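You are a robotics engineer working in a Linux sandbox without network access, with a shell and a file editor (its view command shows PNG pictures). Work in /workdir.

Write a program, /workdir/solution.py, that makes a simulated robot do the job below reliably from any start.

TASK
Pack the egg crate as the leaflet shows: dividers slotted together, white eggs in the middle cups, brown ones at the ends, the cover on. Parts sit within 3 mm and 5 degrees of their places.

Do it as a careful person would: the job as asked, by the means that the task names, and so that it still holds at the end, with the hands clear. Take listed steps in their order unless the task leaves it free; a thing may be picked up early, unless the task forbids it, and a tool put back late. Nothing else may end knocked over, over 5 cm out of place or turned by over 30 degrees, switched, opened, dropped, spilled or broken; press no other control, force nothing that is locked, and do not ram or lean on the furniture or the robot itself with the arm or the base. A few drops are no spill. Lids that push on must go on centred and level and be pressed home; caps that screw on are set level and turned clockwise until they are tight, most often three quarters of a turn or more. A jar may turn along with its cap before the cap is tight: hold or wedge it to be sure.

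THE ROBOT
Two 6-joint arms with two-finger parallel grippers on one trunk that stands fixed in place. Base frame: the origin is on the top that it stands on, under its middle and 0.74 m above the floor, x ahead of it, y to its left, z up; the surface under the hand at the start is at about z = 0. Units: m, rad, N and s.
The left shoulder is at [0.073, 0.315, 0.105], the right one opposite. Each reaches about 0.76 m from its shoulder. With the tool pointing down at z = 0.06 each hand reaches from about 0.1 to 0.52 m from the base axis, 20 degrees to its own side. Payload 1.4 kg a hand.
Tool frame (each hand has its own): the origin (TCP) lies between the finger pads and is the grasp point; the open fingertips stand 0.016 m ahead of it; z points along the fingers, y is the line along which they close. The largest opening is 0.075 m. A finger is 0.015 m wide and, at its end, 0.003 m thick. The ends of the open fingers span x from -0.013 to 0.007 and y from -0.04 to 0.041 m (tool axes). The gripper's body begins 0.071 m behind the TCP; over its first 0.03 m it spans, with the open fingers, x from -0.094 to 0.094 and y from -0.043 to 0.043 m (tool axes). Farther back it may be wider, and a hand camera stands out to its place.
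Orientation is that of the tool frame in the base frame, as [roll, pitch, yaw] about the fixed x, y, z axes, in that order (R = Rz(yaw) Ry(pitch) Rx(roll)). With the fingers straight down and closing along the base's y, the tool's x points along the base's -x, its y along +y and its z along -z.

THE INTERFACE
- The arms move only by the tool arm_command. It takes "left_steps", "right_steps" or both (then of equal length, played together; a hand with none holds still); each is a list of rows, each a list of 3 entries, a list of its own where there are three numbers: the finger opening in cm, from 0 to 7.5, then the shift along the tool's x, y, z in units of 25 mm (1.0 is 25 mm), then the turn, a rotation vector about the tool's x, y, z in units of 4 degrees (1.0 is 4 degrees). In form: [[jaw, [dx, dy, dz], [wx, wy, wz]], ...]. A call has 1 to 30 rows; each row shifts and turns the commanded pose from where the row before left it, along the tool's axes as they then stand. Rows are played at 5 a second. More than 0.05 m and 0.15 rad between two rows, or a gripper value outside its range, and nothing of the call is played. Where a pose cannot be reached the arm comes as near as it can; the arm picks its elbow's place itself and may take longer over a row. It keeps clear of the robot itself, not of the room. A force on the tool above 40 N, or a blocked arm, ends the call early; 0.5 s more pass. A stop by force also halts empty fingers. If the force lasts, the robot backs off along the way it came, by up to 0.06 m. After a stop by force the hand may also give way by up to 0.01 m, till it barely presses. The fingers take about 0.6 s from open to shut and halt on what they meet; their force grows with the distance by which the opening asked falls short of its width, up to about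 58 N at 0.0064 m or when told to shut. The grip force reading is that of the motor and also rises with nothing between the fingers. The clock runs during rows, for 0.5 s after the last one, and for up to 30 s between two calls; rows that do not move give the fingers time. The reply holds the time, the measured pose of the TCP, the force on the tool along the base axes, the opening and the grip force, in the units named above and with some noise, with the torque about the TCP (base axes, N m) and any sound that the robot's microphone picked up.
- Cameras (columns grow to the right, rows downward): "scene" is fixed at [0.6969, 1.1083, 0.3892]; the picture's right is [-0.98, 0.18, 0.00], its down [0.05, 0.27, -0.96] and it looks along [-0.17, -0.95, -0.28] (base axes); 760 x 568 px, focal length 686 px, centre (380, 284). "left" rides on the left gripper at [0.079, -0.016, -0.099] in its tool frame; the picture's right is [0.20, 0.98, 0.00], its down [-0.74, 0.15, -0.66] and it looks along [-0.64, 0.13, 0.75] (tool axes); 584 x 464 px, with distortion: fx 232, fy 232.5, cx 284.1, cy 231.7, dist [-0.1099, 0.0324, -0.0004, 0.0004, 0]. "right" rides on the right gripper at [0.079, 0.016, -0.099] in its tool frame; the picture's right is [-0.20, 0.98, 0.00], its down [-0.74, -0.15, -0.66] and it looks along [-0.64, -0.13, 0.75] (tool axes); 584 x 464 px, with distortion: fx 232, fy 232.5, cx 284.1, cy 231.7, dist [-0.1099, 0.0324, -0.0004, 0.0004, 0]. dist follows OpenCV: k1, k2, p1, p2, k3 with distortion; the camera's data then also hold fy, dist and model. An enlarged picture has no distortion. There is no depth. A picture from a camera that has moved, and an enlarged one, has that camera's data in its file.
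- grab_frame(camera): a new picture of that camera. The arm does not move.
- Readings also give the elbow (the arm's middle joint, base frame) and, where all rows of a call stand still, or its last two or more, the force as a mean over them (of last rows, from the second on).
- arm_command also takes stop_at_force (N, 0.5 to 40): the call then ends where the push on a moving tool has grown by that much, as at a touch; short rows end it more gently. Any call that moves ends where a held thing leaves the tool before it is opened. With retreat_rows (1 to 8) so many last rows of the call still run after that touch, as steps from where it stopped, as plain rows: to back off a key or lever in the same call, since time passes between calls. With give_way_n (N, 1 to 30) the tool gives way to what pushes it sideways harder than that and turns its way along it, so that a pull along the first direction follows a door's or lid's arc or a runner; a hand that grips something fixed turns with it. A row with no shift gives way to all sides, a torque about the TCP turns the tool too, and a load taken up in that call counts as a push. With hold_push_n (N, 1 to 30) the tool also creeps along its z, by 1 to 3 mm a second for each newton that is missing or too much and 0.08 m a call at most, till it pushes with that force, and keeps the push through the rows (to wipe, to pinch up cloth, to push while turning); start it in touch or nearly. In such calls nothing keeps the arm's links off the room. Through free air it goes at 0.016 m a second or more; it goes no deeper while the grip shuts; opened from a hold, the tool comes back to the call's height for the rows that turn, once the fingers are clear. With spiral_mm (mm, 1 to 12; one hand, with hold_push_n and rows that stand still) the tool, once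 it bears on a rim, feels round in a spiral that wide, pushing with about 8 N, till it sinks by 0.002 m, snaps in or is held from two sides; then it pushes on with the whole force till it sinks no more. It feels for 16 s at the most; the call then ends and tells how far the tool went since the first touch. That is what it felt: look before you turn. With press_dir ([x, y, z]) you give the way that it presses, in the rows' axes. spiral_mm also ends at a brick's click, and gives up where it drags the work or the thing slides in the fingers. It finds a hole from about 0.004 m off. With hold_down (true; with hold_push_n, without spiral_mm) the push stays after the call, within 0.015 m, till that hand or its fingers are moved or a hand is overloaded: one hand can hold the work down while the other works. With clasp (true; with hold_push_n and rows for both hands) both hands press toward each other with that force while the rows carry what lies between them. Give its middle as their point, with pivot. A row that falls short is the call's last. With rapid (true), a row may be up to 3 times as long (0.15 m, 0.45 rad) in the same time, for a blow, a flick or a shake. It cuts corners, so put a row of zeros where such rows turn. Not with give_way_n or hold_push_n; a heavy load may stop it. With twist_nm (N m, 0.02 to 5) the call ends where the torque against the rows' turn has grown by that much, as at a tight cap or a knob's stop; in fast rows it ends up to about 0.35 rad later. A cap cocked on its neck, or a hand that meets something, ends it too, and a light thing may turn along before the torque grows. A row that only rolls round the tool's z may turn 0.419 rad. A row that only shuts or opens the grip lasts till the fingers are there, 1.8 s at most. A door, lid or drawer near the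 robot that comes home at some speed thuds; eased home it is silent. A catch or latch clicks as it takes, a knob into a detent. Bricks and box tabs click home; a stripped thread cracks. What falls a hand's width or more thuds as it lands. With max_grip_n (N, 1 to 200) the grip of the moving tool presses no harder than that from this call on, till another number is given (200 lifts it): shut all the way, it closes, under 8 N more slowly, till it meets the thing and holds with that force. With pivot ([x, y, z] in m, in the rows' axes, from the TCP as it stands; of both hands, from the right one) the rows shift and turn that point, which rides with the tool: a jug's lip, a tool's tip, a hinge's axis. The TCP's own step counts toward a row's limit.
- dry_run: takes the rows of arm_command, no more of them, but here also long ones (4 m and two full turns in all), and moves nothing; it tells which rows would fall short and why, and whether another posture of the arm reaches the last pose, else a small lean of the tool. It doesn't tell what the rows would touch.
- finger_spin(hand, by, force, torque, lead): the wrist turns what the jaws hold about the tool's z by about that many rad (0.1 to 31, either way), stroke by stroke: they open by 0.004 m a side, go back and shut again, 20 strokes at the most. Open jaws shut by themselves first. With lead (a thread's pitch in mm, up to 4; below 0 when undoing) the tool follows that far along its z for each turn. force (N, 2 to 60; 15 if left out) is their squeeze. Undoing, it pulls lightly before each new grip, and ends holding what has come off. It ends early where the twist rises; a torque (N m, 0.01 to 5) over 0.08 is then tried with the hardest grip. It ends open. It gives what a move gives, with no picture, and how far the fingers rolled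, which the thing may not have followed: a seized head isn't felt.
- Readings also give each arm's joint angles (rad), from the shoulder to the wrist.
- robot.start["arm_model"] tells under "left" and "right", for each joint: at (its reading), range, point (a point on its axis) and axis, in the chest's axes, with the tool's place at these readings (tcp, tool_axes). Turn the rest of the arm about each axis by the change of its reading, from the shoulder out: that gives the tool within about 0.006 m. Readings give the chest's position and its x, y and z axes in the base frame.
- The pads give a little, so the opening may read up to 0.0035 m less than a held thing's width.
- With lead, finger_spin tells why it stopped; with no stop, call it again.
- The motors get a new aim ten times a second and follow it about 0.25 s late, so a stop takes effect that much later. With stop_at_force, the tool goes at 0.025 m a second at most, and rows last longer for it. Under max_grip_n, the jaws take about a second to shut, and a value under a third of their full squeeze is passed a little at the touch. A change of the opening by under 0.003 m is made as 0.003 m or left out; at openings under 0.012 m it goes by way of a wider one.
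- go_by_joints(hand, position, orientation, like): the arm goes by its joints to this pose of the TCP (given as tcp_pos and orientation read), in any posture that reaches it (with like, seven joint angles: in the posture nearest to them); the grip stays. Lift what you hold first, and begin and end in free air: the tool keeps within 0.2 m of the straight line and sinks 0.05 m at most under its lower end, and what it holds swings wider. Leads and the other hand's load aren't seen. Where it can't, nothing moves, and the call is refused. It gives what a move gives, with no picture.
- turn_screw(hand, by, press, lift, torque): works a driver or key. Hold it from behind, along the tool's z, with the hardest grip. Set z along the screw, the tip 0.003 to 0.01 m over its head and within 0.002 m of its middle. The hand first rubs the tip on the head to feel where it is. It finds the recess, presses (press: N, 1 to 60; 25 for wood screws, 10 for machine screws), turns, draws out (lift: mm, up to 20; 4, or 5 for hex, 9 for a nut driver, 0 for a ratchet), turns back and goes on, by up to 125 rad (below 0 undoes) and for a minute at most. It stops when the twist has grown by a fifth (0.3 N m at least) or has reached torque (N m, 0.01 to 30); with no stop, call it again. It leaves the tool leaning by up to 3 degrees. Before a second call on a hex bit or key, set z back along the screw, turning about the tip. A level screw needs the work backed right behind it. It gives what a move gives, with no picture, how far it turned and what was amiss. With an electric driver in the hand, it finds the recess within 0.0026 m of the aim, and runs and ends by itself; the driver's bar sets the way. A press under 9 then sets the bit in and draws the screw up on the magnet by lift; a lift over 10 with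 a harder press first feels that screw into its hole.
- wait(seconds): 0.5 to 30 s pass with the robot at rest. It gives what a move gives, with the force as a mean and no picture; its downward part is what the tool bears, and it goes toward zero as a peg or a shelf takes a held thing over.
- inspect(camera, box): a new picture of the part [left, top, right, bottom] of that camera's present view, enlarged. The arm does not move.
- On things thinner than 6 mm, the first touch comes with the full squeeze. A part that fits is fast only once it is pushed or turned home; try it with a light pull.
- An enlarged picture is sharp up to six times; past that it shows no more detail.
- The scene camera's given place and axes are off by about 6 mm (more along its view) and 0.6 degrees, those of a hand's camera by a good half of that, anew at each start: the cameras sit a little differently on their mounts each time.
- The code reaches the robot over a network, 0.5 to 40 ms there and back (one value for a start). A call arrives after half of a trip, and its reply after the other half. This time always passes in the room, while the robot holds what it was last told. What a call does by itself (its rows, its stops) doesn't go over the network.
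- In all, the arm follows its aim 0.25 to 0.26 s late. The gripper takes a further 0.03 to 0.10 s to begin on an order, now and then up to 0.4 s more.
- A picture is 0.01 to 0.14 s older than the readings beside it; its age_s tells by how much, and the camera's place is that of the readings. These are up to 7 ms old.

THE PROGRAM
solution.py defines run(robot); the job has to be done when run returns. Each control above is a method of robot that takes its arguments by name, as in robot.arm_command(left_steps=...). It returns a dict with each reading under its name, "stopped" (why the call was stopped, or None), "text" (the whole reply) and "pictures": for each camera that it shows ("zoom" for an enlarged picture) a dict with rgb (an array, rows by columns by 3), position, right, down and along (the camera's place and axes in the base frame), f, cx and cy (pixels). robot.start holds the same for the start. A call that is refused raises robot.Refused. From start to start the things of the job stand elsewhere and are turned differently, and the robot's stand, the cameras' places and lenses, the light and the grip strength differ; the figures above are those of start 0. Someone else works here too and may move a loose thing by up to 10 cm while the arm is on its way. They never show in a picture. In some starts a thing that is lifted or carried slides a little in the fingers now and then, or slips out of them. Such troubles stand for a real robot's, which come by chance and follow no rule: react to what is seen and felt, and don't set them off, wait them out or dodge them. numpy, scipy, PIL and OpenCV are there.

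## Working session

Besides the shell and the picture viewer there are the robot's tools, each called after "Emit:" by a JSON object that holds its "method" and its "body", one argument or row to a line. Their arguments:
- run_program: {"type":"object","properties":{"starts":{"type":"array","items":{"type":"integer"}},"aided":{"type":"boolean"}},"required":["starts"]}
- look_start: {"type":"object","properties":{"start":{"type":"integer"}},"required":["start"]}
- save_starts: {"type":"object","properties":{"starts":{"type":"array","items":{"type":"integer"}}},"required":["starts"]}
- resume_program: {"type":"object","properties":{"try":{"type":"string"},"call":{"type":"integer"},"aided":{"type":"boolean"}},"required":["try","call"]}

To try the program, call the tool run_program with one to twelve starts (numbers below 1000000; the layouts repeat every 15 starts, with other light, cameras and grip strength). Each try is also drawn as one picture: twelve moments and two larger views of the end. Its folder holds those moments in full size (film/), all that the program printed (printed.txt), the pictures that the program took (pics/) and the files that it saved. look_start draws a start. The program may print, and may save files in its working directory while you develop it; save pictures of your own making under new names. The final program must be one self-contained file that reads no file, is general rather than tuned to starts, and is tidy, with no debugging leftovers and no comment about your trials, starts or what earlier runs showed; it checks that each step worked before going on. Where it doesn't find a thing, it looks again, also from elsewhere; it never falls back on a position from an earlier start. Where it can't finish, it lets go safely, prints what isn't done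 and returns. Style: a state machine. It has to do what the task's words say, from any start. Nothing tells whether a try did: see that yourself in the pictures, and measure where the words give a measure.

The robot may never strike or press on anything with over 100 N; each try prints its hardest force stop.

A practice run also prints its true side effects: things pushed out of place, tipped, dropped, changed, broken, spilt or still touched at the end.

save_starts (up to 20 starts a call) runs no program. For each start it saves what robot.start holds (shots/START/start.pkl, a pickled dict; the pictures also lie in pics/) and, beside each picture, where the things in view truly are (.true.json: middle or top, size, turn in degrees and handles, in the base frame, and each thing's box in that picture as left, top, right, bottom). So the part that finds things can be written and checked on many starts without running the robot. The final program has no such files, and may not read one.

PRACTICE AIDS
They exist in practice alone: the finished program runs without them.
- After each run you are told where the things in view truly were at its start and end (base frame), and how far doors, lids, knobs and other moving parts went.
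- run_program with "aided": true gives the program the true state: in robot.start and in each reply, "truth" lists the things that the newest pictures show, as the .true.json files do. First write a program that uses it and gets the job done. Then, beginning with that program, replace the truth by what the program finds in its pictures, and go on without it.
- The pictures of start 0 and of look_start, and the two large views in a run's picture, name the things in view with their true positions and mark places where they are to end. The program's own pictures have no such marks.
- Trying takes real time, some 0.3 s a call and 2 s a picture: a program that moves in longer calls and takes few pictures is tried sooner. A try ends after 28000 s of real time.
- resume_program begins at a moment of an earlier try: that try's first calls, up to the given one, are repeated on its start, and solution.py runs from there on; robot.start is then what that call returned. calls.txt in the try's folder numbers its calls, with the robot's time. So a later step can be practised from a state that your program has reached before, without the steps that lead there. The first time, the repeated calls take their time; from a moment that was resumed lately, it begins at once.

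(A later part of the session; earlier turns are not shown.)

```bash
cd /workdir; cat src/07_arm.py src/08_world.py
```

```text
# ---------------------------------------------------------------- the arms

ROW_SHIFT, ROW_TURN = 25 * MM, 4 * DEG
JOINT_DOUBT = np.diag((np.array([0.8, 0.7, 0.8, 2.3, 1.3, 1.3]) * DEG) ** 2)
POSTURE_DOUBT = spread(1.5 * MM, 0.4 * DEG)
PLAY = spread(0.3 * MM, 0.1 * DEG)


class Setback(Exception):
    """A step didn't work; the job looks at how things stand and tries again."""


def key_width(width):
    return round(width / (0.5 * MM)) * 0.5 * MM


def distance_between(A, B):
    d = gap(A, B)
    return math.hypot(np.linalg.norm(d[:3]), 0.25 * np.linalg.norm(d[3:]))


def eased(count):
    """Shares of a way for so many rows, slow at both ends."""
    speed = np.minimum(np.minimum(np.arange(count) + 0.5, count - np.arange(count) - 0.5), 2.0)
    return np.cumsum(speed) / speed.sum()


class HandCamera:
    """The camera on a gripper. Its mount is found from where the fingers show."""

    def __init__(self, arm, chart, picture):
        self.arm, self.name, self.whole = arm, arm.name, View(picture)
        self.given = inv(arm.read) @ self.whole.T
        self.mount = chart.add(self.given, spread(mm(3.5, 2.5, 4), 0.35 * DEG))
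        self.estimates = [self.mount, *arm.estimates]

    @property
    def T(self):
        return self.arm.T @ self.mount.value

    def took(self, view):
        self.arm.read = view.T @ inv(self.given)
        self.arm.drift()
        view.camera, view.T = self, self.T
        return view


class Arm:
    """One arm: `aim` is the pose commanded, `read` the pose read and `T` the true pose as far as it is known."""
    known = True

    def __init__(self, robot, chart, name):
        self.robot, self.chart, self.name, self.side = robot, chart, name, SIDES[name]
        self.take(robot.start)
        self.aim = self.home = self.last_seen = self.read
        self.jaw, self.load = WIDEST, None
        self.stand = chart.add(pose(turn(Y * STAND_TILT), shoulder(self.side)), spread(2 * MM, np.array([0.3, 0.6, 0.1]) * DEG))
        self.offsets = chart.add(np.zeros(6), JOINT_DOUBT)
        self.varying = chart.add(np.eye(4), POSTURE_DOUBT)
        self.estimates = [self.stand, self.offsets, self.varying]
        self.camera = HandCamera(self, chart, robot.start["pictures"][name])

    def take(self, reply):
        R = Rotation.from_euler("xyz", reply[f"{self.name}_orientation"]).as_matrix()
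        self.read = pose(R, reply[f"{self.name}_tcp_pos"])
        self.width, self.squeeze = reply[f"{self.name}_grip_width"], reply[f"{self.name}_grasp_force"]
        self.force = np.array(reply[f"{self.name}_ft_force"])

    def true_for(self, read):
        q = inverse_kinematics(read, self.side)
        T = self.stand.value @ pose(p=-shoulder(self.side)) @ self.rejointed(read, q, q + self.offsets.value + sag(q))
        T[..., :3, :3] = self.varying.value[:3, :3] @ T[..., :3, :3]
        T[..., :3, 3] += self.varying.value[:3, 3]
        return T

    def solve(self, true):
        """For true tool poses: the poses on a level stand, their joint angles, and the readings of those joints."""
        T = np.array(true)
        T[..., :3, :3] = self.varying.value[:3, :3].T @ T[..., :3, :3]
        T[..., :3, 3] -= self.varying.value[:3, 3]
        T = pose(p=shoulder(self.side)) @ inv(self.stand.value) @ T
        q = inverse_kinematics(T, self.side)
        return T, q, q - self.offsets.value - sag(q - self.offsets.value)

    def rejointed(self, T, old, new):
        return forward_kinematics(new, self.side)[0] @ np.linalg.inv(forward_kinematics(old, self.side)[0]) @ T

    def read_for(self, true):
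        return self.rejointed(*self.solve(true))

    @property
    def T(self):
        return self.true_for(self.read)

    @property
    def at(self):
        return self.T[:3, 3]

    def joints(self, true):
        """The joint readings for true tool poses; a straight elbow stays so."""
        _, q, readings = self.solve(true)
        return np.where(q[..., 2:3] > 0, readings, q)

    def hovering(self, tools, height, pivot=None):
        """True tool poses raised by a height, and leaned outward about the pivot as far as the joints need it."""
        tools = pose(p=Z * height) @ tools.reshape(-1, 4, 4)
        pivots = tools[:, :3, 3] if pivot is None else pivot + Z * height
        axes = unit(np.cross(tools[:, :3, 3] - shoulder(self.side), Z))
        result = tools.copy()
        for lean in np.arange(1.5 * DEG, height * 0.22 * DEG / MM, 1.5 * DEG):
            short = slack(self.joints(result)) < 0.05
            if short.any():
                R = turn(axes * lean)
                result[short, :3, :3] = (R @ tools[:, :3, :3])[short]
                result[short, :3, 3] = (np.einsum("nij,nj->ni", R, tools[:, :3, 3] - pivots) + pivots)[short]
        return result

    def drift(self):
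        """The part of the hand's error that goes with the posture is forgotten as the arm moves on."""
        way = distance_between(self.last_seen, self.read)
        if way > 0.3 * MM:
            share = math.exp(-0.5 * (way / 0.22) ** 2)
            self.varying.value = between(np.eye(4), self.varying.value, share)
            self.chart.fade(self.varying, share, (1 - share ** 2) * POSTURE_DOUBT + PLAY)
            self.last_seen = self.read

    def loosen(self, doubt):
        self.chart.fade(self.varying, 1, doubt)

    def body(self):
        return Body(hand_shape(key_width(self.width), self.side), self.T)

    def bodies(self):
        corners = forward_kinematics(inverse_kinematics(self.read, self.side), self.side)[1]
        return [self.body(), *(limb(a, b, LIMB_RADIUS) for a, b in zip(corners, corners[1:]))]

    # ---- moving

    def play(self, aims, **options):
        """Plays one row for each pose."""
        for first in range(0, len(aims), 30):
            rows = []
            for aim in aims[first:first + 30]:
                step = inv(self.aim) @ aim
                rows.append([self.jaw * 100, (step[:3, 3] / ROW_SHIFT).tolist(),
                             (turn_vector(step[:3, :3]) / ROW_TURN).tolist()])
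                self.aim = aim
            reply = self.robot.arm_command(**{f"{self.name}_steps": rows}, **options)
            self.take(reply)
            if reply["stopped"] or distance_between(self.aim, self.read) > 40 * MM:
                self.aim = self.read
                raise Setback(f"the {self.name} arm stopped: {reply['stopped'] or 'it fell short'}")

    def shift(self, d, pace=20 * MM):
        """Shifts and turns the hand along a straight line, by the base axes."""
        way = max(np.linalg.norm(d[:3]) / pace, np.linalg.norm(d[3:]) / min(4 * pace, 0.12))
        count = math.ceil(way) + (2 if way > 1 else 0)
        start = self.aim
        self.play([nudged(start, d * share) for share in eased(max(count, 1))] + [nudged(start, d)])

    def rise(self, height, pace=20 * MM):
        self.shift(np.r_[0, 0, height, 0, 0, 0], pace)

    def move(self, goal, pace=20 * MM):
        self.shift(gap(self.read, self.read_for(goal)), pace)

    def settle(self, goal, shift=0.8 * MM, tilt=0.4 * DEG, tries=5):
        """Works against friction and sag until the hand is at the goal; tells whether it got there."""
        for attempt in range(tries + 1):
            miss = gap(self.read, self.read_for(goal))
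            if np.linalg.norm(miss[:3]) < shift and np.linalg.norm(miss[3:]) < tilt:
                return True
            if attempt == tries or np.linalg.norm(gap(self.read, self.aim)[:3]) > 15 * MM:
                return False
            self.shift(miss)

    def grip(self, width, force=200):
        self.jaw = width
        self.play([self.aim], max_grip_n=force)

    # ---- keeping clear

    def clearance(self, tools, width, bodies, load=None, cap=35 * MM):
        """For each true tool pose, how far the hand, the arm and these points of a load stay from the bodies."""
        points = hand_points(key_width(width), self.side)
        points = points if load is None else np.vstack([points, load])
        points = points @ tools[:, :3, :3].swapaxes(1, 2) + tools[:, None, :3, 3]
        corners = forward_kinematics(self.joints(tools), self.side)[1]
        arm = np.concatenate([corners[:, 1:], *(corners[:, 2:3] * k + corners[:, 3:4] * (1 - k) for k in (0.25, 0.5, 0.75))], 1)
        result = np.minimum(np.minimum(points[..., 2].min(1), arm[..., 2].min(1) - LIMB_RADIUS), cap)
        for body in bodies:
            result = np.minimum(result, body.distance(points, cap).min(1))
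            result = np.minimum(result, body.distance(arm, cap + LIMB_RADIUS).min(1) - LIMB_RADIUS)
        return result

    def load_points(self):
        if self.load is not None:
            points = self.load.shape.points
            return apply(self.load.offset, points[::len(points) // 250 + 1])

    def routes(self, start, goal):
        """Lists of postures that lead from one to the other, the short ones first."""
        def raised(q):
            T = forward_kinematics(q, self.side)[0]
            lifted = [inverse_kinematics(shifted(T, Z * h), self.side) for h in mm(25, 50, 90)]
            return lifted + [q + (0, -up, fold, pitch, 0, 0) for up, fold, pitch in
                             ((0.15, 0, 0), (0.3, 0, 0), (0.3, 0.2, 0.2), (0.55, 0.2, 0), (0.8, 0.6, 0), (1.0, 0.5, -0.3))]

        def usable(postures):
            return [[]] + [[q] for q in postures if slack(q) > 0.02]

        routes = [[start, *a, *b, goal] for a in usable(raised(start)) for b in usable(raised(goal))]
        routes += [[start, *a, goal] for a in usable(raised((start + goal) / 2))[1:]]
        routes += [[start, *a, *b, goal] for a, b in zip(*(usable(q + DRAWS[k::8] * 0.35 - (0, 0.3, 0, 0, 0, 0))
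                                                           for k, q in enumerate((start, goal))))]
        return sorted(routes, key=lambda route: np.linalg.norm(np.diff(route, axis=0) * (1, 1.3, 1, 0.5, 0.4, 0.3), axis=1).sum())

    def travel(self, goal, bodies, margin=30 * MM, pace=32 * MM):
        """Goes to a true pose along a way that keeps clear of the bodies; tells whether there is one."""
        start, end = inverse_kinematics(self.read, self.side), self.joints(goal)
        if min(slack(start) + 0.2, slack(end)) < 0:
            return False
        for route in self.routes(start, end):
            postures = np.vstack([start, *(np.linspace(a, b, math.ceil(np.abs(b - a).max() / 0.025) + 2)[1:]
                                           for a, b in zip(route, route[1:]))])
            tools = forward_kinematics(postures, self.side)[0]
            turns = np.linalg.norm(turn_vector(tools[1:, :3, :3] @ tools[:-1, :3, :3].swapaxes(1, 2)), axis=1)
            way = np.r_[0, np.cumsum(np.maximum(np.linalg.norm(np.diff(tools[:, :3, 3], axis=0), axis=1), 0.3 * turns))]
            room = self.clearance(self.true_for(tools), max(self.width, self.jaw), bodies, self.load_points())
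            need = np.minimum(room[0] + 0.2 * way, room[-1] + 0.2 * (way[-1] - way)) - 2 * MM
            if (room >= np.minimum(need, margin)).all():
                stops = eased(math.ceil(way[-1] / pace) + 2) * way[-1]
                aims = forward_kinematics(np.column_stack([np.interp(stops, way, q) for q in postures.T]), self.side)[0]
                lag = gap(self.read, self.aim)
                self.play([nudged(aim, lag * max(0, 0.75 - k / 4)) for k, aim in enumerate(aims)] + [aims[-1]])
                return True
        return False


# ---------------------------------------------------------------- the scene

FIT_DOUBT = spread(0.15 * MM, 0.06 * DEG)
EGGS, DIVIDERS = ("brown", "white", "egg"), ("long", "short")


def seat_doubt(kind, T, placed):
    """How closely a thing at pose T follows its slot or cup. An egg tilts about a point under its middle."""
    if kind in DIVIDERS:
        return turned(spread(mm(1, 0.4, 0.2), np.array([2, 0.1, 0.5]) * DEG), T)
    if kind in EGGS:
        return about(spread(0.15 * MM, (3 if placed else 1) * DEG), Z * 7.8 * MM)
    return resting(1 * MM, 0.5 * DEG)


class World:
    """The robot, its cameras and the things that it knows of. Until a cup of the egg board has been
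    seen, a stand-in "egg" sits in it."""

    def __init__(self, robot):
        self.robot, self.chart, self.things = robot, Map(), []
        self.scene = SceneCamera(robot, self.chart)
        self.arms = [Arm(robot, self.chart, name) for name in SIDES]
        self.large = [self.add(name) for name in ("leaflet", "cover", "crate", "board", "rack")]
        self.leaflet, self.cover, self.crate, self.board, self.rack = self.large
        self.slots = [Place(self.rack, kind, T) for kind, T in RACK_SLOTS]
        self.cups = [Place(self.board, "egg", pose(p=cup)) for cup in BOARD_CUPS]
        self.goals = [Place(self.crate, kind, T) for kind, T in CRATE_SLOTS]
        self.goals += [Place(self.crate, "brown" if cup[0] else "white", pose(p=cup)) for cup in CRATE_CUPS]
        self.goals.append(Place(self.crate, "cover", pose(p=Z * FLOOR_Z)))
        for place in self.slots + self.cups:
            self.seat(self.add(place.kind), place, place.offset)

    def add(self, name):
        self.things.append(Thing(self.chart, name))
        return self.things[-1]

    def seat(self, thing, place, T, placed=False):
        thing.put(place.holder, T, seat_doubt(thing.name, T, placed), place)

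    def named(self, *names):
        return [thing for thing in self.things if thing.name in names and thing.found]

    def occupant(self, place):
        return next((thing for thing in self.things if thing.place is place and thing.found), None)

    def other(self, arm):
        return self.arms[arm is self.arms[0]]

    def contents(self, thing):
        return [other for other in self.things if other.holder is thing and other.found]

    def whole(self, thing):
        """The shape of a thing with all that sits in it."""
        parts = [Body(part.shape, part.offset) for part in self.contents(thing)]
        return Group([Body(thing.shape, np.eye(4)), *parts]) if parts else thing.shape

    def standing(self, *but):
        return [thing.body() for thing in self.things if thing.known and thing not in but] + TRUNK

    def obstacles(self, arm, *but):
        """What this arm and its load must keep clear of."""
        return self.standing(arm.load, *but) + self.other(arm).bodies()

    def occluders(self, view, *but):
        bodies = self.standing(*but)
        for arm in self.arms:
            if arm.camera is not view.camera:
                bodies += arm.bodies()
            elif arm not in but:
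                bodies.append(arm.body())
        return bodies

    def picture(self, camera, body=None, margin=20 * MM):
        """A new view; with a body, enlarged to show just that."""
        if body is None:
            return camera.took(View(self.robot.grab_frame(camera=camera.name)["pictures"][camera.name]))
        whole = copy.copy(camera.whole)
        whole.T = camera.T
        pixels, size = whole.project(apply(body.T, body.shape.corners)), np.array([whole.width, whole.height])
        low, high = np.clip(pixels.min(0), 0, size), np.clip(pixels.max(0), 0, size)
        half = size / 2 * np.clip(((high - low + 2 * margin * whole.scale(body.at)) / size).max(), 1 / 6, 1)
        middle = np.clip((low + high) / 2, half, size - half)
        box = [int(value) for value in (*(middle - half), *(middle + half))]
        return camera.took(View(self.robot.inspect(camera=camera.name, box=box)["pictures"]["zoom"]))

    def search(self, view, frame, extra=0.0):
        """Finds a thing or a hand in a view, within its doubt and this much more."""
        view.T = view.camera.T
        doubt = self.chart.doubt(frame, view.camera) + extra
        body, contents = frame.body(), [] if frame in self.arms else self.contents(frame)
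        others = self.occluders(view, frame, *contents)
        if not contents:
            return search_pose(view, body, doubt, others)
        T = search_pose(view, Body(self.whole(frame), body.T), doubt, others).T
        return self.fit_alone(view, frame, T, doubt, others)

    def fit_alone(self, view, thing, T, doubt, others):
        """Fits a thing that lies about pose T by its own edges, without those of its contents."""
        others = others + [Body(part.shape, T @ part.offset) for part in self.contents(thing)]
        return fit_pose(view, Body(thing.shape, T), 2 * doubt, others, reaches=(2, 1.5))

    def accept(self, view, frame, fit, jump=None):
        """Enters a fit into the map. A thing that lies well outside its doubt is taken to have made a `jump`;
        if it is screwed down, the hand has."""
        noise = np.linalg.inv(fit.info + np.linalg.inv(spread(0.1, 1.0)))
        miss, noise = gap(frame.T, fit.T) + noise @ fit.pull, 9 * noise + FIT_DOUBT
        if jump is not None and miss @ np.linalg.solve(self.chart.doubt(frame, view.camera) + noise, miss) > 25:
            (view.camera.arm if frame in (self.board, self.rack) else frame).loosen(jump)
        self.chart.update(frame, view.camera, miss, noise)
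        view.T = view.camera.T

    def observe(self, view, frame, least=0.5, jump=None):
        """Measures a thing or a hand in a view; tells whether it is there, or None if the view can't tell."""
        fit = self.search(view, frame)
        if jump is not None and fit.support < least + 0.2 and fit.expected:
            wider = self.search(view, frame, jump)
            fit = wider if wider.support > max(fit.support, least) + 0.12 else fit
        if fit.support >= least:
            self.accept(view, frame, fit, jump)
            return True
        return False if fit.expected >= (30 if frame.name in EGGS else 120) else None
```

```bash
cd /workdir; cat src/09_find.py src/10_survey.py
```

```text
# ---------------------------------------------------------------- finding things anywhere

WOODEN = (WOOD, FLOOR, TEAK, HANDLE)
UNSEEN = -0.3


def table_points(spacing):
    """A grid over the table within reach of the arms."""
    points = np.array([(x, y, 0) for x in np.arange(-0.25, 1.0, spacing) for y in np.arange(-0.9, 1.1, spacing)])
    return points[np.min([np.linalg.norm(points - shoulder(side), axis=1) for side in SIDES.values()], 0) < 0.9]


class Tones:
    """Two things that a view shows by its colours alone, from -1 (no) to 1 (yes): wood, and anything
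    bright that isn't the table. Where known bodies stand, both say little."""

    def __init__(self, view, known):
        u, v = np.meshgrid(np.arange(1, view.width, 3), np.arange(1, view.height, 3))
        rays = view.rays(np.c_[u.ravel(), v.ravel()])
        taken = np.isfinite(cast_all(known, view.eye, rays)[0]).reshape(u.shape)
        taken = cv2.resize(taken.astype(np.uint8), (view.width, view.height), interpolation=cv2.INTER_NEAREST)
        self.free = cv2.dilate(taken, np.ones((5, 5))) == 0
        colour = view.smooth(0.7)
        ground = view.project(table_points(30 * MM))
        ground = np.round(ground[view.inside(ground)]).astype(int)
        seen = colour[ground[:, 1], ground[:, 0]] if len(ground) else COLOURS[:1]
        cool = seen[:, 1] + seen[:, 2]
        self.view, self.table = view, np.median(seen[cool <= np.quantile(cool, 0.35)], axis=0)
        self.warmth, light = (colour - self.table)[..., 1:].sum(2), colour[..., 0] - self.table[0]
        solid = np.minimum((self.warmth - 0.2) / 0.08, (light + 0.65) / 0.15)
        tones = np.clip(np.dstack([(self.warmth - 0.65) / 0.15, solid]), -1, 1)
        self.image = np.where(self.free[..., None], tones, UNSEEN).astype(np.float32)

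    def at(self, points):
        pixels = self.view.project(points)
        return np.where(self.view.inside(pixels, 0)[..., None], sample(self.image, pixels), UNSEEN)

    def bare(self, points):
        """Which of these points show as bare table."""
        pixels = self.view.project(points)
        plain = (self.free & (np.abs(self.warmth) < 0.18)).astype(np.float32)
        return self.view.inside(pixels) & (sample(plain, pixels) > 0.5)


@functools.lru_cache(maxsize=2000)
def pattern(shape, azimuth, elevation):
    """Points on and just around a shape as seen from one side, with weights for their tones."""
    middle = (shape.corners.min(0) + shape.corners.max(0)) / 2
    axes = turn(Z * azimuth) @ turn(-Y * elevation)
    eye, span = middle + 0.6 * axes[:, 0], np.abs((shape.corners - middle) @ axes).max(0)
    pitch = np.clip(math.sqrt(span[1] * span[2]) / 6, 7 * MM, 18 * MM)
    a, b = np.meshgrid(*(np.arange(-half - 1.5 * pitch, half + 2 * pitch, pitch) for half in span[1:]))
    rays = unit(middle + a.reshape(-1, 1) * axes[:, 1] + b.reshape(-1, 1) * axes[:, 2] - eye)
    dist, _, surface = shape.cast(eye, rays)
    hit = np.isfinite(dist)
    egg, paper = isinstance(shape, EggShape), hit & (surface == PAPER)
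    on = hit & (np.isin(surface, WOODEN) | egg)
    near = cv2.dilate((hit & ~paper).reshape(a.shape).astype(np.uint8), np.ones((3, 3))).ravel() > 0
    around = near & (~hit | paper)
    wanted = np.where(paper[:, None], (-1, 0.3), (0, -1) if egg else (-0.65, -0.35))
    weights = np.outer(on, (not egg, egg)) / max(on.sum(), 20) + around[:, None] * wanted / max(around.sum(), 20)
    return (eye + rays * np.where(hit, dist, 0.6)[:, None])[on | around], weights[on | around] / 2


def likely_poses(tones, shape, z, azimuths, spacing, least):
    """Upright poses at which the shape's outline agrees best with the tones, the best first."""
    view = tones.view
    places = table_points(spacing) + Z * z
    middle = Z * (shape.corners[:, 2].min() + shape.corners[:, 2].max()) / 2
    size = np.ptp(shape.corners[:, 0]) / 4
    probes = places[:, None] + middle + size * np.array([0 * X, X, -X, Y, -Y, -Z / 2])
    places = places[(tones.at(probes)[..., int(isinstance(shape, EggShape))] > 0).sum(1) >= 2]
    toward = view.eye - places - middle
    bearing = np.arctan2(toward[:, 1], toward[:, 0])
    level = np.round(np.arcsin(unit(toward)[:, 2]) / (12 * DEG)).clip(1, 7)
    scores = np.zeros((len(places), len(azimuths)))
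    for step, (k, azimuth) in itertools.product(set(level), enumerate(azimuths)):
        points, weights = pattern(shape, azimuth, step * 12 * DEG)
        for part in np.array_split(np.flatnonzero(level == step), len(places) // 20000 + 1):
            if len(part) and len(points):
                turned = points @ turn(np.outer(bearing[part] - azimuth, Z)).swapaxes(1, 2)
                scores[part, k] = (tones.at(turned + places[part, None]) * weights).sum((1, 2))
    found = []
    for i, k in zip(*np.unravel_index(np.argsort(-scores, axis=None)[:600], scores.shape)):
        T = flat(*places[i, :2], bearing[i] - azimuths[k], z)
        if scores[i, k] > least and all(np.linalg.norm(T[:3, 3] - U[:3, 3]) > 1.5 * size or abs(math.remainder(
                yaw_of(T) - yaw_of(U), azimuths[-1] + azimuths[0])) > 0.6 for _, U in found):
            found.append((scores[i, k], T))
    return found


# ---------------------------------------------------------------- the survey

BALL = EggShape(BROWN, 24 * MM, 24 * MM, 0.0)
PUSHED, MISREAD = resting(12 * MM, 6 * DEG), spread(8 * MM, 2 * DEG)
# How a divider may stand in or on its slot, along its own axes.
ASKEW = spread(mm(4, 0.7, 5), np.array([3, 4, 0.7]) * DEG)
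# The share of its edges that must show for a thing to count as found.
PROOF = {"leaflet": 0.7, "cover": 0.55, "crate": 0.6, "board": 0.5, "rack": 0.55}


def along_ray(view, point, share):
    """Doubt about a point's distance from the camera."""
    ray = np.r_[point - view.eye, 0, 0, 0] * share
    return np.outer(ray, ray)


def in_sight(eye, point, bodies):
    return cast_all(bodies, eye, unit(point - eye)[None])[0][0] > np.linalg.norm(point - eye)


class Stance:
    """A guess at how an egg rests on the table, with the support that the views so far give it."""

    def __init__(self, T, doubt=spread(4 * MM, 14 * DEG), support=0.0):
        self.T, self.doubt, self.support = T, doubt, support

    @staticmethod
    def all_at(point):
        lying = [turn(Z * yaw) @ turn(Y * 84 * DEG) for yaw in np.arange(8) * math.pi / 4]
        return [Stance(pose(R, point)) for R in (np.eye(3), *lying)]

    @property
    def merit(self):
        """Counts against an egg that neither stands nor lies."""
        tilt = angle(self.T[:3, 2], Z)
        return self.support - 0.5 * max(0, min(tilt, abs(tilt - 90 * DEG) - 15 * DEG))

    def refined(self, view, shape, others, stray=2 * MM):
        """The guess after this view, set down on the table along the line of sight."""
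        doubt = self.doubt + spread([stray, stray, 2 * MM], 2 * DEG) + along_ray(view, self.T[:3, 3], 0.03)
        fit = search_pose(view, Body(shape, self.T), doubt, others)
        if fit.info is None:
            return self
        axis = fit.T[:3, 2]
        R = turn(Z * math.atan2(axis[1], axis[0])) @ turn(Y * angle(axis, Z))
        point = view.on_level(view.project(fit.T[:3, 3]), -shape.support(-R[2:])[0] @ R[2])
        doubt = np.linalg.inv(np.linalg.inv(doubt) + fit.info / 9)
        return Stance(pose(R, point), block_diag(np.diag(mm(4, 4, 1) ** 2), doubt[3:, 3:]), self.support + fit.support)


class Survey:
    """Finds the things in whatever views it is given."""

    def __init__(self, world):
        self.world = world

    def missing(self):
        world = self.world
        names = [thing.name for thing in world.things if not thing.found and thing.name not in EGGS]
        return names + [kind for kind, count in EGG_COUNT.items() for _ in range(count - len(world.named(kind)))]

    def eggs_missing(self):
        return any(name in EGGS for name in self.missing())

    def take_in(self, view):
        world = self.world
        if view.camera is not world.scene and view.camera.arm.load is None:
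            world.observe(view, view.camera.arm)
        for thing in reversed(world.large):
            if thing.known and thing.holder is Table:
                self.follow(view, thing)
        tones = Tones(view, world.occluders(view))
        for thing in world.large:
            if not thing.found and self.find(tones, thing):
                view.T = view.camera.T
                tones = Tones(view, world.occluders(view))
        for holder in (world.board, world.crate)[:1 + bool(world.contents(world.crate))]:
            if holder.known and self.eggs_missing():
                self.count_eggs(tones, holder)
        for holder in (world.crate, world.rack):
            if holder.known and set(DIVIDERS) & set(self.missing()):
                self.count_dividers(view.camera, holder)
        if len(world.named(*EGGS)) < sum(EGG_COUNT.values()):
            view.T = view.camera.T
            self.find_strays(Tones(view, world.occluders(view)))

    # ---- the large things

    def follow(self, view, thing, dim=False):
        """Keeps up with a large thing, and tells whether it shows. A loose one counts as missing once it is
        seen not to be there. Less of it has to show where it is `dim`, in the shadow of the hand."""
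        world, least = self.world, PROOF[thing.name] - (0.3 if dim else 0.1)
        if thing in (world.board, world.rack):
            return world.observe(view, thing, least, None if dim or view.camera is world.scene else MISREAD)
        seen = world.observe(view, thing, least, PUSHED)
        if seen is False:
            seen = thing.found = self.confirm(view.camera, thing, thing.T, world.chart.doubt(thing, view.camera) + PUSHED)
        return seen

    def find(self, tones, thing):
        world, view = self.world, tones.view
        shape, others = world.whole(thing), world.occluders(view)
        two_sided = thing is world.leaflet or thing is not world.board and world.contents(thing)
        azimuths = tuple((np.arange(30 if two_sided else 15) + 0.5) * 12 * DEG)
        fits = []
        for _, T in likely_poses(tones, shape, self.level(thing), azimuths, 15 * MM, 0.3)[:4]:
            if thing is world.crate and two_sided and T[:3, 0] @ thing.T[:3, 0] < 0:
                T = T @ flat(0, 0, math.pi)
            doubt = spread(mm(10, 10, 3), np.array([1.5, 1.5, 6]) * DEG) + along_ray(view, T[:3, 3], 0.05)
            fits.append(search_pose(view, Body(shape, T), doubt, others))
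            if fits[-1].support > 0.8 and thing is not world.rack:
                break
        fits = [fit for fit in fits if fit.support > PROOF[thing.name] - 0.15 and fit.count > 100]
        for fit in sorted(fits, key=lambda fit: -fit.support)[:2]:
            doubt = spread(2 * MM, 1.5 * DEG) + along_ray(view, fit.T[:3, 3], 0.02)
            if self.confirm(view.camera, thing, fit.T, doubt):
                return True
        return False

    def level(self, thing):
        return CRATE_FEET if thing is self.world.crate else 0.0

    def confirm(self, camera, thing, T, doubt):
        """Looks for a large thing about pose T in an enlarged view, and enters it if it is there."""
        world = self.world
        body = Body(world.whole(thing), T)
        view = world.picture(camera, body)
        others = world.occluders(view, thing, *world.contents(thing))
        fit = search_pose(view, body, doubt, others)
        if thing is world.rack:
            flipped = search_pose(view, Body(body.shape, T @ flat(0, 0, math.pi)), doubt, others)
            fit = max(fit, flipped, key=lambda fit: fit.support)
        else:
            fit = world.fit_alone(view, thing, fit.T, doubt, others)
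        if fit.support < PROOF[thing.name] or fit.count < 100 or angle(fit.T[:3, 2], Z) > 8 * DEG:
            return False
        thing.put(Table, flat(*fit.T[:2, 3], yaw_of(fit.T), self.level(thing)), resting(0.1, 20 * DEG))
        world.accept(view, thing, fit)
        return True

    def count_dividers(self, camera, holder):
        """Looks for lost dividers in the free slots of the crate or the rack."""
        world = self.world
        view = world.picture(camera, Body(world.whole(holder), holder.T), 60 * MM)
        for slot in world.slots + world.goals if world.observe(view, holder, 0.4) else ():
            lost = [thing for thing in world.things if thing.name == slot.kind in DIVIDERS and not thing.found]
            if lost and slot.holder is holder and not world.occupant(slot):
                fit = search_pose(view, Body(lost[0].shape, slot.T), turned(ASKEW, slot.T), world.occluders(view))
                if fit.support > 0.55 and fit.count > 80:
                    lost[0].put(holder, inv(holder.T) @ fit.T, spread(1.5 * MM, 1 * DEG), slot)

    # ---- the eggs

    def colour_of(self, view, point, table):
        """Tells a white egg from a brown one by the colour about its middle."""
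        spots = point + np.cross(unit(point - view.eye), DRAWS[:40, :3]) * 5 * MM + Z * 6 * MM
        colours = sample(view.smooth(1.0), view.project(spots)[None])[0] - table
        return "brown" if np.median(colours[:, 1:].sum(1)) > 0.68 else "white"

    def count_eggs(self, tones, holder):
        """Settles what is in those cups of the board or the crate that show well."""
        world = self.world
        cups = [cup for cup in world.cups + world.goals if cup.holder is holder and cup.kind in EGGS
                and world.occupant(cup) not in world.named(*EGG_COUNT)]
        if not any(tones.view.inside(tones.view.project(cup.T[:3, 3]), 20) for cup in cups):
            return
        view = world.picture(tones.view.camera, Body(world.whole(holder), holder.T), 30 * MM)
        if not world.observe(view, holder, 0.4):
            return
        for cup in sorted(cups, key=lambda cup: np.linalg.norm(cup.T[:3, 3] - view.eye)):
            stand_in, middle = world.occupant(cup), cup.T[:3, 3]
            others, colour = world.occluders(view, stand_in), self.colour_of(view, middle, tones.table)
            if not view.inside(view.project(middle), 20) or not in_sight(view.eye, middle + Z * 6 * MM, others):
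                continue
            fit = search_pose(view, Body(SHAPES[colour], cup.T), spread(1 * MM, 3 * DEG), others)
            full = fit.support > 0.55 and fit.count > 22 and colour in self.missing()
            if stand_in and (full or fit.support < 0.3 and fit.expected >= 30):
                world.things.remove(stand_in)
            if full:
                world.seat(world.add(colour), cup, cup.offset)
        if not self.eggs_missing():
            world.things = [thing for thing in world.things if thing.name != "egg"]

    def find_strays(self, tones):
        world, taken = self.world, []
        for _, T in likely_poses(tones, BALL, 24 * MM, (math.pi,), 6 * MM, 0.45)[:4]:
            point = T[:3, 3]
            kind = self.colour_of(tones.view, point, tones.table)
            if kind not in self.missing() or any(np.linalg.norm(point - other) < 40 * MM for other in taken):
                continue
            taken.append(point)
            view = world.picture(tones.view.camera, Body(BALL, T))
            others = world.occluders(view)
            guesses = [guess.refined(view, SHAPES[kind], others) for guess in Stance.all_at(point)]
            best = max(guesses, key=lambda guess: guess.merit)
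            if best.support > 0.6:
                world.add(kind).put(Table, best.T, best.doubt + spread(mm(5, 5, 0), 3 * DEG))
```

```bash
cd /workdir; cat src/11_plan.py src/12_scout.py
```

```text
# ---------------------------------------------------------------- choosing holds

class Handling:
    """One way to take a kind of thing. `holds` are tool poses in its frame, each with a cost; `turns` are
    the turns that leave the thing looking the same."""

    def __init__(self, holds, turns, width, opening, release, force, lift, least=1 * MM):
        self.holds, self.costs = np.array([T for T, _ in holds]), np.array([cost for _, cost in holds])
        self.turns = np.array([flat(0, 0, 2 * math.pi * k / turns) for k in range(turns)])
        self.width, self.opening, self.release = width, opening, release
        self.force, self.lift, self.least = force, lift, least

    def lift_for(self, place):
        return 85 * MM if place.kind == "cover" else self.lift


def pinch(tip, R):
    """The tool pose with these axes whose fingertips reach down to this point."""
    return pose(R, tip - R[:, 2] * TIP + Z * 6 * MM * abs(R[2, 0]))


def egg_holds(sideways=0.0, cost=0.0):
    """Across the widest part of the shell, from above to well below it."""
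    holds = []
    for tilt in np.arange(-90, 131, 10) * DEG:
        R = down(0, tilt)
        holds.append((pose(R, mm(0, sideways, 3.5) - R @ mm(-3.5, 0, 8)), cost))
    return holds


def tilts(low, high):
    return np.arange(low, high + 1, 5) * DEG


BY_EDGE = Handling([(pinch(mm(x, 0, 13), down(0, tilt)), abs(x) / 125)
                    for tilt in tilts(-15, 45) for x in (0, -8, 8, -15, 15)], 2, 4 * MM, 34 * MM, 12 * MM, 200, 55 * MM)
BY_SHELL = Handling(egg_holds(), 24, 43 * MM, 60 * MM, 52 * MM, 14, 55 * MM)
BY_SHELL_TIGHTLY = Handling(egg_holds(cost=1), 24, 43 * MM, 50 * MM, 50 * MM, 14, 55 * MM, least=-4 * MM)
BY_HANDLE, BY_HANDLE_FROM_AFAR = (
    Handling([(pinch(mm(x, 0, 75), down(0, tilt)), abs(x) / 40) for tilt in steep for x in offsets],
             2, 16 * MM, 44 * MM, 40 * MM, 200, 45 * MM)
    for steep, offsets in ((tilts(-20, 35), (0, 8, -8)), (tilts(0, 70), (0, -8, -20))))
BY_END = Handling([(pinch(mm(x, y, 50), down(math.pi / 2, tilt)), 1.5)
                   for tilt in tilts(0, 55) for x in (-101.5, 101.5) for y in (-34, -28, -22, 30, 38)],
                  2, 6 * MM, 30 * MM, 26 * MM, 200, 40 * MM, least=3 * MM)
BY_SLAT = Handling([(pinch(mm(x, 0, 58), down(0, tilt)), 0.6 + abs(x) / 60)
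                    for tilt in tilts(0, 65) for x in (-50, -62, -74)], 2, 26 * MM, 48 * MM, 44 * MM, 200, 40 * MM, least=3 * MM)
BY_SIDE = Handling([(pinch(mm(x, y, 56), down(0, tilt)), 1.8 + abs(x) / 100)
                    for tilt in tilts(0, 65) for x in (0, -25, -50) for y in (-63.5, 63.5)],
                   2, 22 * MM, 44 * MM, 40 * MM, 200, 40 * MM, least=3 * MM)
# The first ways bring a thing to its goal; the others will do to bring it nearer.
HANDLINGS = {"long": [BY_EDGE], "short": [BY_EDGE], "white": [BY_SHELL, BY_SHELL_TIGHTLY], "brown": [BY_SHELL, BY_SHELL_TIGHTLY],
             "cover": [BY_HANDLE, BY_HANDLE_FROM_AFAR, BY_SLAT, BY_END, BY_SIDE]}


class Plan:
    """Which arm takes which thing by which hold, and where it puts it."""

    def __init__(self, cost, arm, thing, handling, hold, place):
        self.cost, self.arm, self.thing, self.handling, self.hold, self.place = cost, arm, thing, handling, hold, place
        self.origin = thing.T


class Planner:
    """Rates tool poses by the room that the joints and the hand have there."""

    def __init__(self, world):
        self.world, self.failed = world, []

    def rate(self, arm, tools, width, lift, bodies, least, enough=8 * MM, pivot=None):
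        """The cost of coming down to each of these tool poses; infinite where it can't be done."""
        shape, tools = tools.shape[:-2], tools.reshape(-1, 4, 4)
        q = arm.joints(tools)
        cost, some = np.full(len(tools), np.inf), np.flatnonzero(slack(q) > 0.06)
        cost[some] = 2 * np.maximum(0, 0.45 - slack(q[some])) + 0.15 * np.abs(q[some, 4:]).sum(1)
        cost[some] += 0.6 * np.maximum(0, np.arccos(-tools[some, 2, 2].clip(-1, 1)) - 10 * DEG)
        for T in self.failed:
            miss = ((tools[some] - T) * (0.2, 0.2, 0.2, 1)).reshape(-1, 16)
            cost[some] += 0.4 * np.exp(-(miss ** 2).sum(1) / (60 * MM) ** 2)
        tight = np.zeros(len(tools))
        for height in (0, 20 * MM, lift):
            if len(some):
                raised = arm.hovering(tools[some], height, pivot)
                clear = arm.clearance(raised, width, bodies, cap=enough + height / 2)
                tight[some] = np.maximum(tight[some], 1 - (clear - height / 4) / enough)
                fits = (clear > least) & (slack(arm.joints(raised)) > 0.03)
                cost[some[~fits]], some = np.inf, some[fits]
        return (cost + tight).reshape(shape)

    def put_costs(self, arm, thing, handling, holds, place):
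        """The cost of putting the thing in a place, for each of the holds and each of its turns."""
        tools, middle = place.T @ handling.turns @ holds[:, None], place.T[:3, 3]
        least, bodies = min(handling.least, 0.0) / 4 + 0.5 * MM, self.world.standing(thing)
        cost = self.rate(arm, tools, handling.release, handling.lift_for(place), bodies, least, pivot=middle)
        return cost + np.linalg.norm(middle - shoulder(arm.side))

    def pick_costs(self, arm, thing, T, handling):
        """The cost of taking a thing at pose T, for each of the holds and each of its turns."""
        tools = T @ handling.turns @ handling.holds[:, None]
        bodies = self.world.standing(thing) + [Body(thing.shape, T)] * (thing is self.world.cover)
        return self.rate(arm, tools, handling.opening, handling.lift, bodies, handling.least) + 4 * tools[..., 2, 1] ** 2

    def plan(self, thing, T, handlings, places):
        """The cheapest way to take a thing from pose T to one of these places, each given with a cost."""
        plans = []
        for arm, handling in itertools.product(self.world.arms, handlings):
            pick = self.pick_costs(arm, thing, T, handling)
            some = np.flatnonzero(np.isfinite(pick).any(1))
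            for place, extra in places if len(some) else ():
                put = self.put_costs(arm, thing, handling, handling.holds[some], place)
                total = handling.costs[some] + pick[some].min(1) + put.min(1) + extra
                k = some[total.argmin()]
                plans.append(Plan(total.min(), arm, thing, handling, handling.turns[pick[k].argmin()] @ handling.holds[k], place))
        return min((plan for plan in plans if np.isfinite(plan.cost)), key=lambda plan: plan.cost, default=None)

    def can_take(self, thing):
        return any(np.isfinite(self.pick_costs(arm, thing, thing.T, handling)).any()
                   for arm in self.world.arms for handling in HANDLINGS[thing.name])

    def direct(self, thing, goals, T=None):
        """A plan that takes a thing straight to one of its goals, or None."""
        for handling in HANDLINGS[thing.name][:2 if thing.name in EGGS else 1]:
            if plan := self.plan(thing, thing.T if T is None else T, [handling], goals):
                return plan

    def by_way_of(self, thing, rests, goals):
        """A plan that takes a thing to one of these rests from which it can go on to a goal, or None."""
        while plan := self.plan(thing, thing.T, HANDLINGS[thing.name], rests):
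            if self.direct(thing, goals, plan.place.T):
                return plan
            rests = [rest for rest in rests if rest[0] is not plan.place]

    def seat(self, arm, handling, places):
        """The best of these places for the load as it lies in the hand, and the turn that it gets there."""
        hold = inv(arm.load.offset)[None]
        costs = np.array([self.put_costs(arm, arm.load, handling, hold, place)[0] + extra for place, extra in places])
        if not np.isfinite(costs).any():
            raise Setback(f"there is no way to put the {arm.load.name} one down")
        i, k = np.unravel_index(costs.argmin(), costs.shape)
        return places[i][0], handling.turns[k]

    # ---- the cover, where it stands too far away

    def table_spots(self, views, count=40):
        """Places for the cover, each with a cost, that show as bare table and are in easy reach."""
        world, cover = self.world, self.world.cover
        grid = np.stack(np.meshgrid(np.arange(0.1, 1.0, 0.01), np.arange(-0.9, 1.1, 0.01), 0.0, indexing="ij"), -1)[:, :, 0]
        bare, bodies = np.zeros(grid.shape[:2], bool), world.standing(cover)
        for view in views:
            bare |= Tones(view, world.occluders(view)).bare(grid)
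        bare = cv2.morphologyEx(bare.astype(np.uint8), cv2.MORPH_CLOSE, np.ones((3, 3))) > 0
        bare |= np.all(np.abs(apply(inv(cover.T), grid)) < mm(125, 95, 50), axis=-1)
        for body in bodies:
            bare &= body.distance(grid + Z * 4 * MM, 30 * MM) > 25 * MM
        spots = np.array([flat(x, y, yaw) for x, y, _ in grid[::3, ::3][bare[::3, ::3]] for yaw in np.arange(12) * 15 * DEG])
        outline = np.array([(x, y, 0, 1) for x in np.linspace(-0.105, 0.105, 9) for y in np.linspace(-0.075, 0.075, 7)])
        cells = np.round(((spots @ outline.T)[:, :2].swapaxes(1, 2) - grid[0, 0, :2]) / 0.01).astype(int)
        cells = np.clip(cells + 1, 0, bare.shape)
        spots = spots[np.pad(bare[:-1, :-1], 1)[cells[..., 0], cells[..., 1]].all(1)]
        tools = spots[:, None] @ BY_HANDLE.turns @ pinch(mm(0, 0, 115), down(0, 15 * DEG))
        ease = np.max([slack(arm.joints(tools)).max(1) for arm in world.arms], axis=0)
        costs = np.linalg.norm(spots[:, :3, 3] - cover.at, axis=1) + 3 * np.maximum(0, 0.4 - ease)
        chosen = []
        for k in np.argsort(costs):
            if ease[k] > 0.15 and len(chosen) < count and all(distance_between(spots[k], spots[i]) > 70 * MM for i in chosen):
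                chosen.append(k)
        return [(Place(Table, "spot", spots[k]), costs[k]) for k in chosen]

    def hook(self):
        """An arm, its tool's pose on the cover and a pull that draws the cover nearer."""
        world, cover, options = self.world, self.world.cover, []
        bodies = world.standing(cover)
        outline = apply(cover.T, cover.shape.points[cover.shape.points[:, 2] < 10 * MM])
        tips = apply(cover.T, [mm(x, s * y, 59) for x in range(-80, 81, 20) for y in (18, 22, 26, 33) for s in (-1, 1)])
        for arm, aside in itertools.product(world.arms, (0, 20 * DEG, -20 * DEG)):
            toward = unit(turn(Z * aside) @ (shoulder(arm.side) - cover.at) * (1, 1, 0))
            ways = [(tilt, roll) for tilt in tilts(20, 70) for roll in (0, -math.pi / 2, math.pi / 2)]
            axes = [down(math.atan2(-toward[1], -toward[0]), tilt) @ turn(Z * roll) for tilt, roll in ways]
            tools = np.array([[pose(R, tip - R[:, 2] * TIP) for R in axes] for tip in tips])
            cost = self.rate(arm, tools, 0.0, 40 * MM, bodies + [cover.body()], 2 * MM, enough=4 * MM)
            cost += [tilt + 0.1 * abs(roll) for tilt, roll in ways]
            cost += 8 * np.abs(np.cross(tips - cover.at, toward)[:, 2:]) + abs(aside)
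            tools, cost = tools[np.isfinite(cost)], cost[np.isfinite(cost)]
            for length in mm(30, 50, 70) if len(tools) else ():
                if min(body.distance(outline + toward * length, 30 * MM).min() for body in bodies) < 12 * MM:
                    break
                catches = arm.clearance(pose(p=toward * 18 * MM) @ tools, 0.0, [cover.body()]) < 0
                total = np.where(catches, cost, np.inf) + self.rate(arm, pose(p=toward * length) @ tools, 0.0, 40 * MM, bodies, 6 * MM)
                options.append((total.min() - 15 * length, arm, inv(cover.T) @ tools[total.argmin()], toward * length))
        best = min(options, key=lambda option: option[0], default=[np.inf])
        if not np.isfinite(best[0]):
            raise Setback("the cover is out of reach")
        return best[1:]


# ---------------------------------------------------------------- going to look

# Arms and headings (in degrees) from which the table is looked over.
LOOKOUTS = ((0, -15), (0, -65), (1, 60), (0, 35), (1, 5), (1, 110), (1, -50), (0, 85), (0, -110))
# A point beyond the open fingers that the hand's camera sees well.
BEFORE_THE_HAND = mm(-15, 0, 133)
ELBOW_ROOM = 60 * MM


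class Scout:
    """Takes the hands to where they work, or to where their cameras see what is needed."""

    def __init__(self, world, survey):
        self.world, self.survey = world, survey

    def raise_arm(self, arm, heading=None, tilt=20 * DEG):
        """Brings the hand high over its own base, looking toward a heading; tells whether it could."""
        heading = inverse_kinematics(arm.read, arm.side)[0] if heading is None else heading
        tilt = tilt if self.world.leaflet.known else max(tilt, 35 * DEG)
        posture = np.array([heading, -0.45, math.pi - tilt - CRANK - 0.97, 1.42, 0, 0])
        return arm.travel(arm.true_for(forward_kinematics(posture, arm.side)[0]), self.world.obstacles(arm))

    def go(self, arm, goal):
        """Takes a hand to a pose; the other arm makes room if it has to."""
        world, other = self.world, self.world.other(arm)
        room = arm.clearance(shifted(goal, Z * ELBOW_ROOM)[None], WIDEST, other.bodies(), arm.load_points(), ELBOW_ROOM)[0]
        if room < ELBOW_ROOM or not arm.travel(goal, world.obstacles(arm)):
            self.raise_arm(other, other.side * 60 * DEG)
            if not arm.travel(goal, world.obstacles(arm)):
                raise Setback(f"the {arm.name} arm finds no free way")

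    def views(self, first=None):
        """View after view of the table: from where the cameras are, then from the lookouts."""
        world = self.world
        if first is not None:
            yield world.picture(first.camera)
        yield world.picture(world.scene)
        for tilt, (index, heading) in itertools.product((20, 42, 0), LOOKOUTS):
            arm = world.arms[index]
            if arm.at[2] < 0.2:
                self.raise_arm(arm)
            if self.raise_arm(arm, (heading + tilt - 20) * DEG, tilt * DEG):
                yield world.picture(arm.camera)

    def views_toward(self, thing):
        """Views of the table between a thing and the nearer arm."""
        world = self.world
        arm = min(world.arms, key=lambda arm: np.linalg.norm(thing.at - shoulder(arm.side)))
        toward = thing.at - shoulder(arm.side)
        for aside in (0, 35 * DEG * arm.side):
            if self.raise_arm(arm, math.atan2(toward[1], toward[0]) + aside, 8 * DEG):
                view = world.picture(arm.camera)
                for other in (world.crate, world.rack):
                    world.observe(view, other)
                yield view
        yield world.picture(world.scene)

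    def visit(self, thing, middle, count):
        """Takes a hand in turn to so many places from which it sees a thing from different sides."""
        world, options, sides = self.world, [], []
        bodies = world.standing(thing, *world.contents(thing))
        for arm, tilt in itertools.product(world.arms, (25 * DEG, 10 * DEG, 40 * DEG)):
            yaws = np.arange(24) * 15 * DEG
            tools = np.array([pose(down(yaw, tilt), middle) @ pose(p=-BEFORE_THE_HAND) for yaw in yaws])
            room = np.minimum(slack(arm.joints(tools)), 0.4)
            for k in np.flatnonzero((room > 0.12) & (arm.clearance(tools, WIDEST, world.standing()) > 28 * MM)):
                if in_sight((tools[k] @ arm.camera.mount.value)[:3, 3], middle, bodies):
                    options.append((abs(tilt - 25 * DEG) - room[k] + 0.3 * (arm.side < 0), yaws[k], arm, tools[k]))
        while options and len(sides) < count:
            def cost(option):
                alike = [math.cos(option[1] - side) ** 2 for side in sides]
                return option[0] + 1.5 * (max(alike) if sides else -abs(math.sin(option[1] - usual)) / 2)

            usual = math.atan2(*np.mean([(math.sin(o[1]), math.cos(o[1])) for o in options], axis=0))
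            _, yaw, arm, tool = options.pop(int(np.argmin([cost(option) for option in options])))
            sides.append(yaw)
            arm.jaw = WIDEST
            self.go(arm, tool)
            yield arm

    def examine(self, egg):
        """Finds out from two sides how an egg rests on the table."""
        world, guesses, views = self.world, Stance.all_at(egg.at), 0
        for arm in self.visit(egg, egg.at, 2):
            view, views = world.picture(arm.camera, Body(BALL, egg.T), 35 * MM), views + 1
            others = world.occluders(view, egg)
            guesses = [guess.refined(view, egg.shape, others, 9 * MM) for guess in guesses]
            best = max(guesses, key=lambda guess: guess.merit)
            egg.put(Table, best.T, best.doubt + spread(mm(4, 4, 0), 0.0))
            guesses = [Stance(pose(guess.T[:3, :3], egg.at), guess.doubt, guess.support) for guess in guesses]
            if best.support < 0.45 * views:
                egg.found = False
                raise Setback(f"the {egg.name} egg isn't where it was")
```

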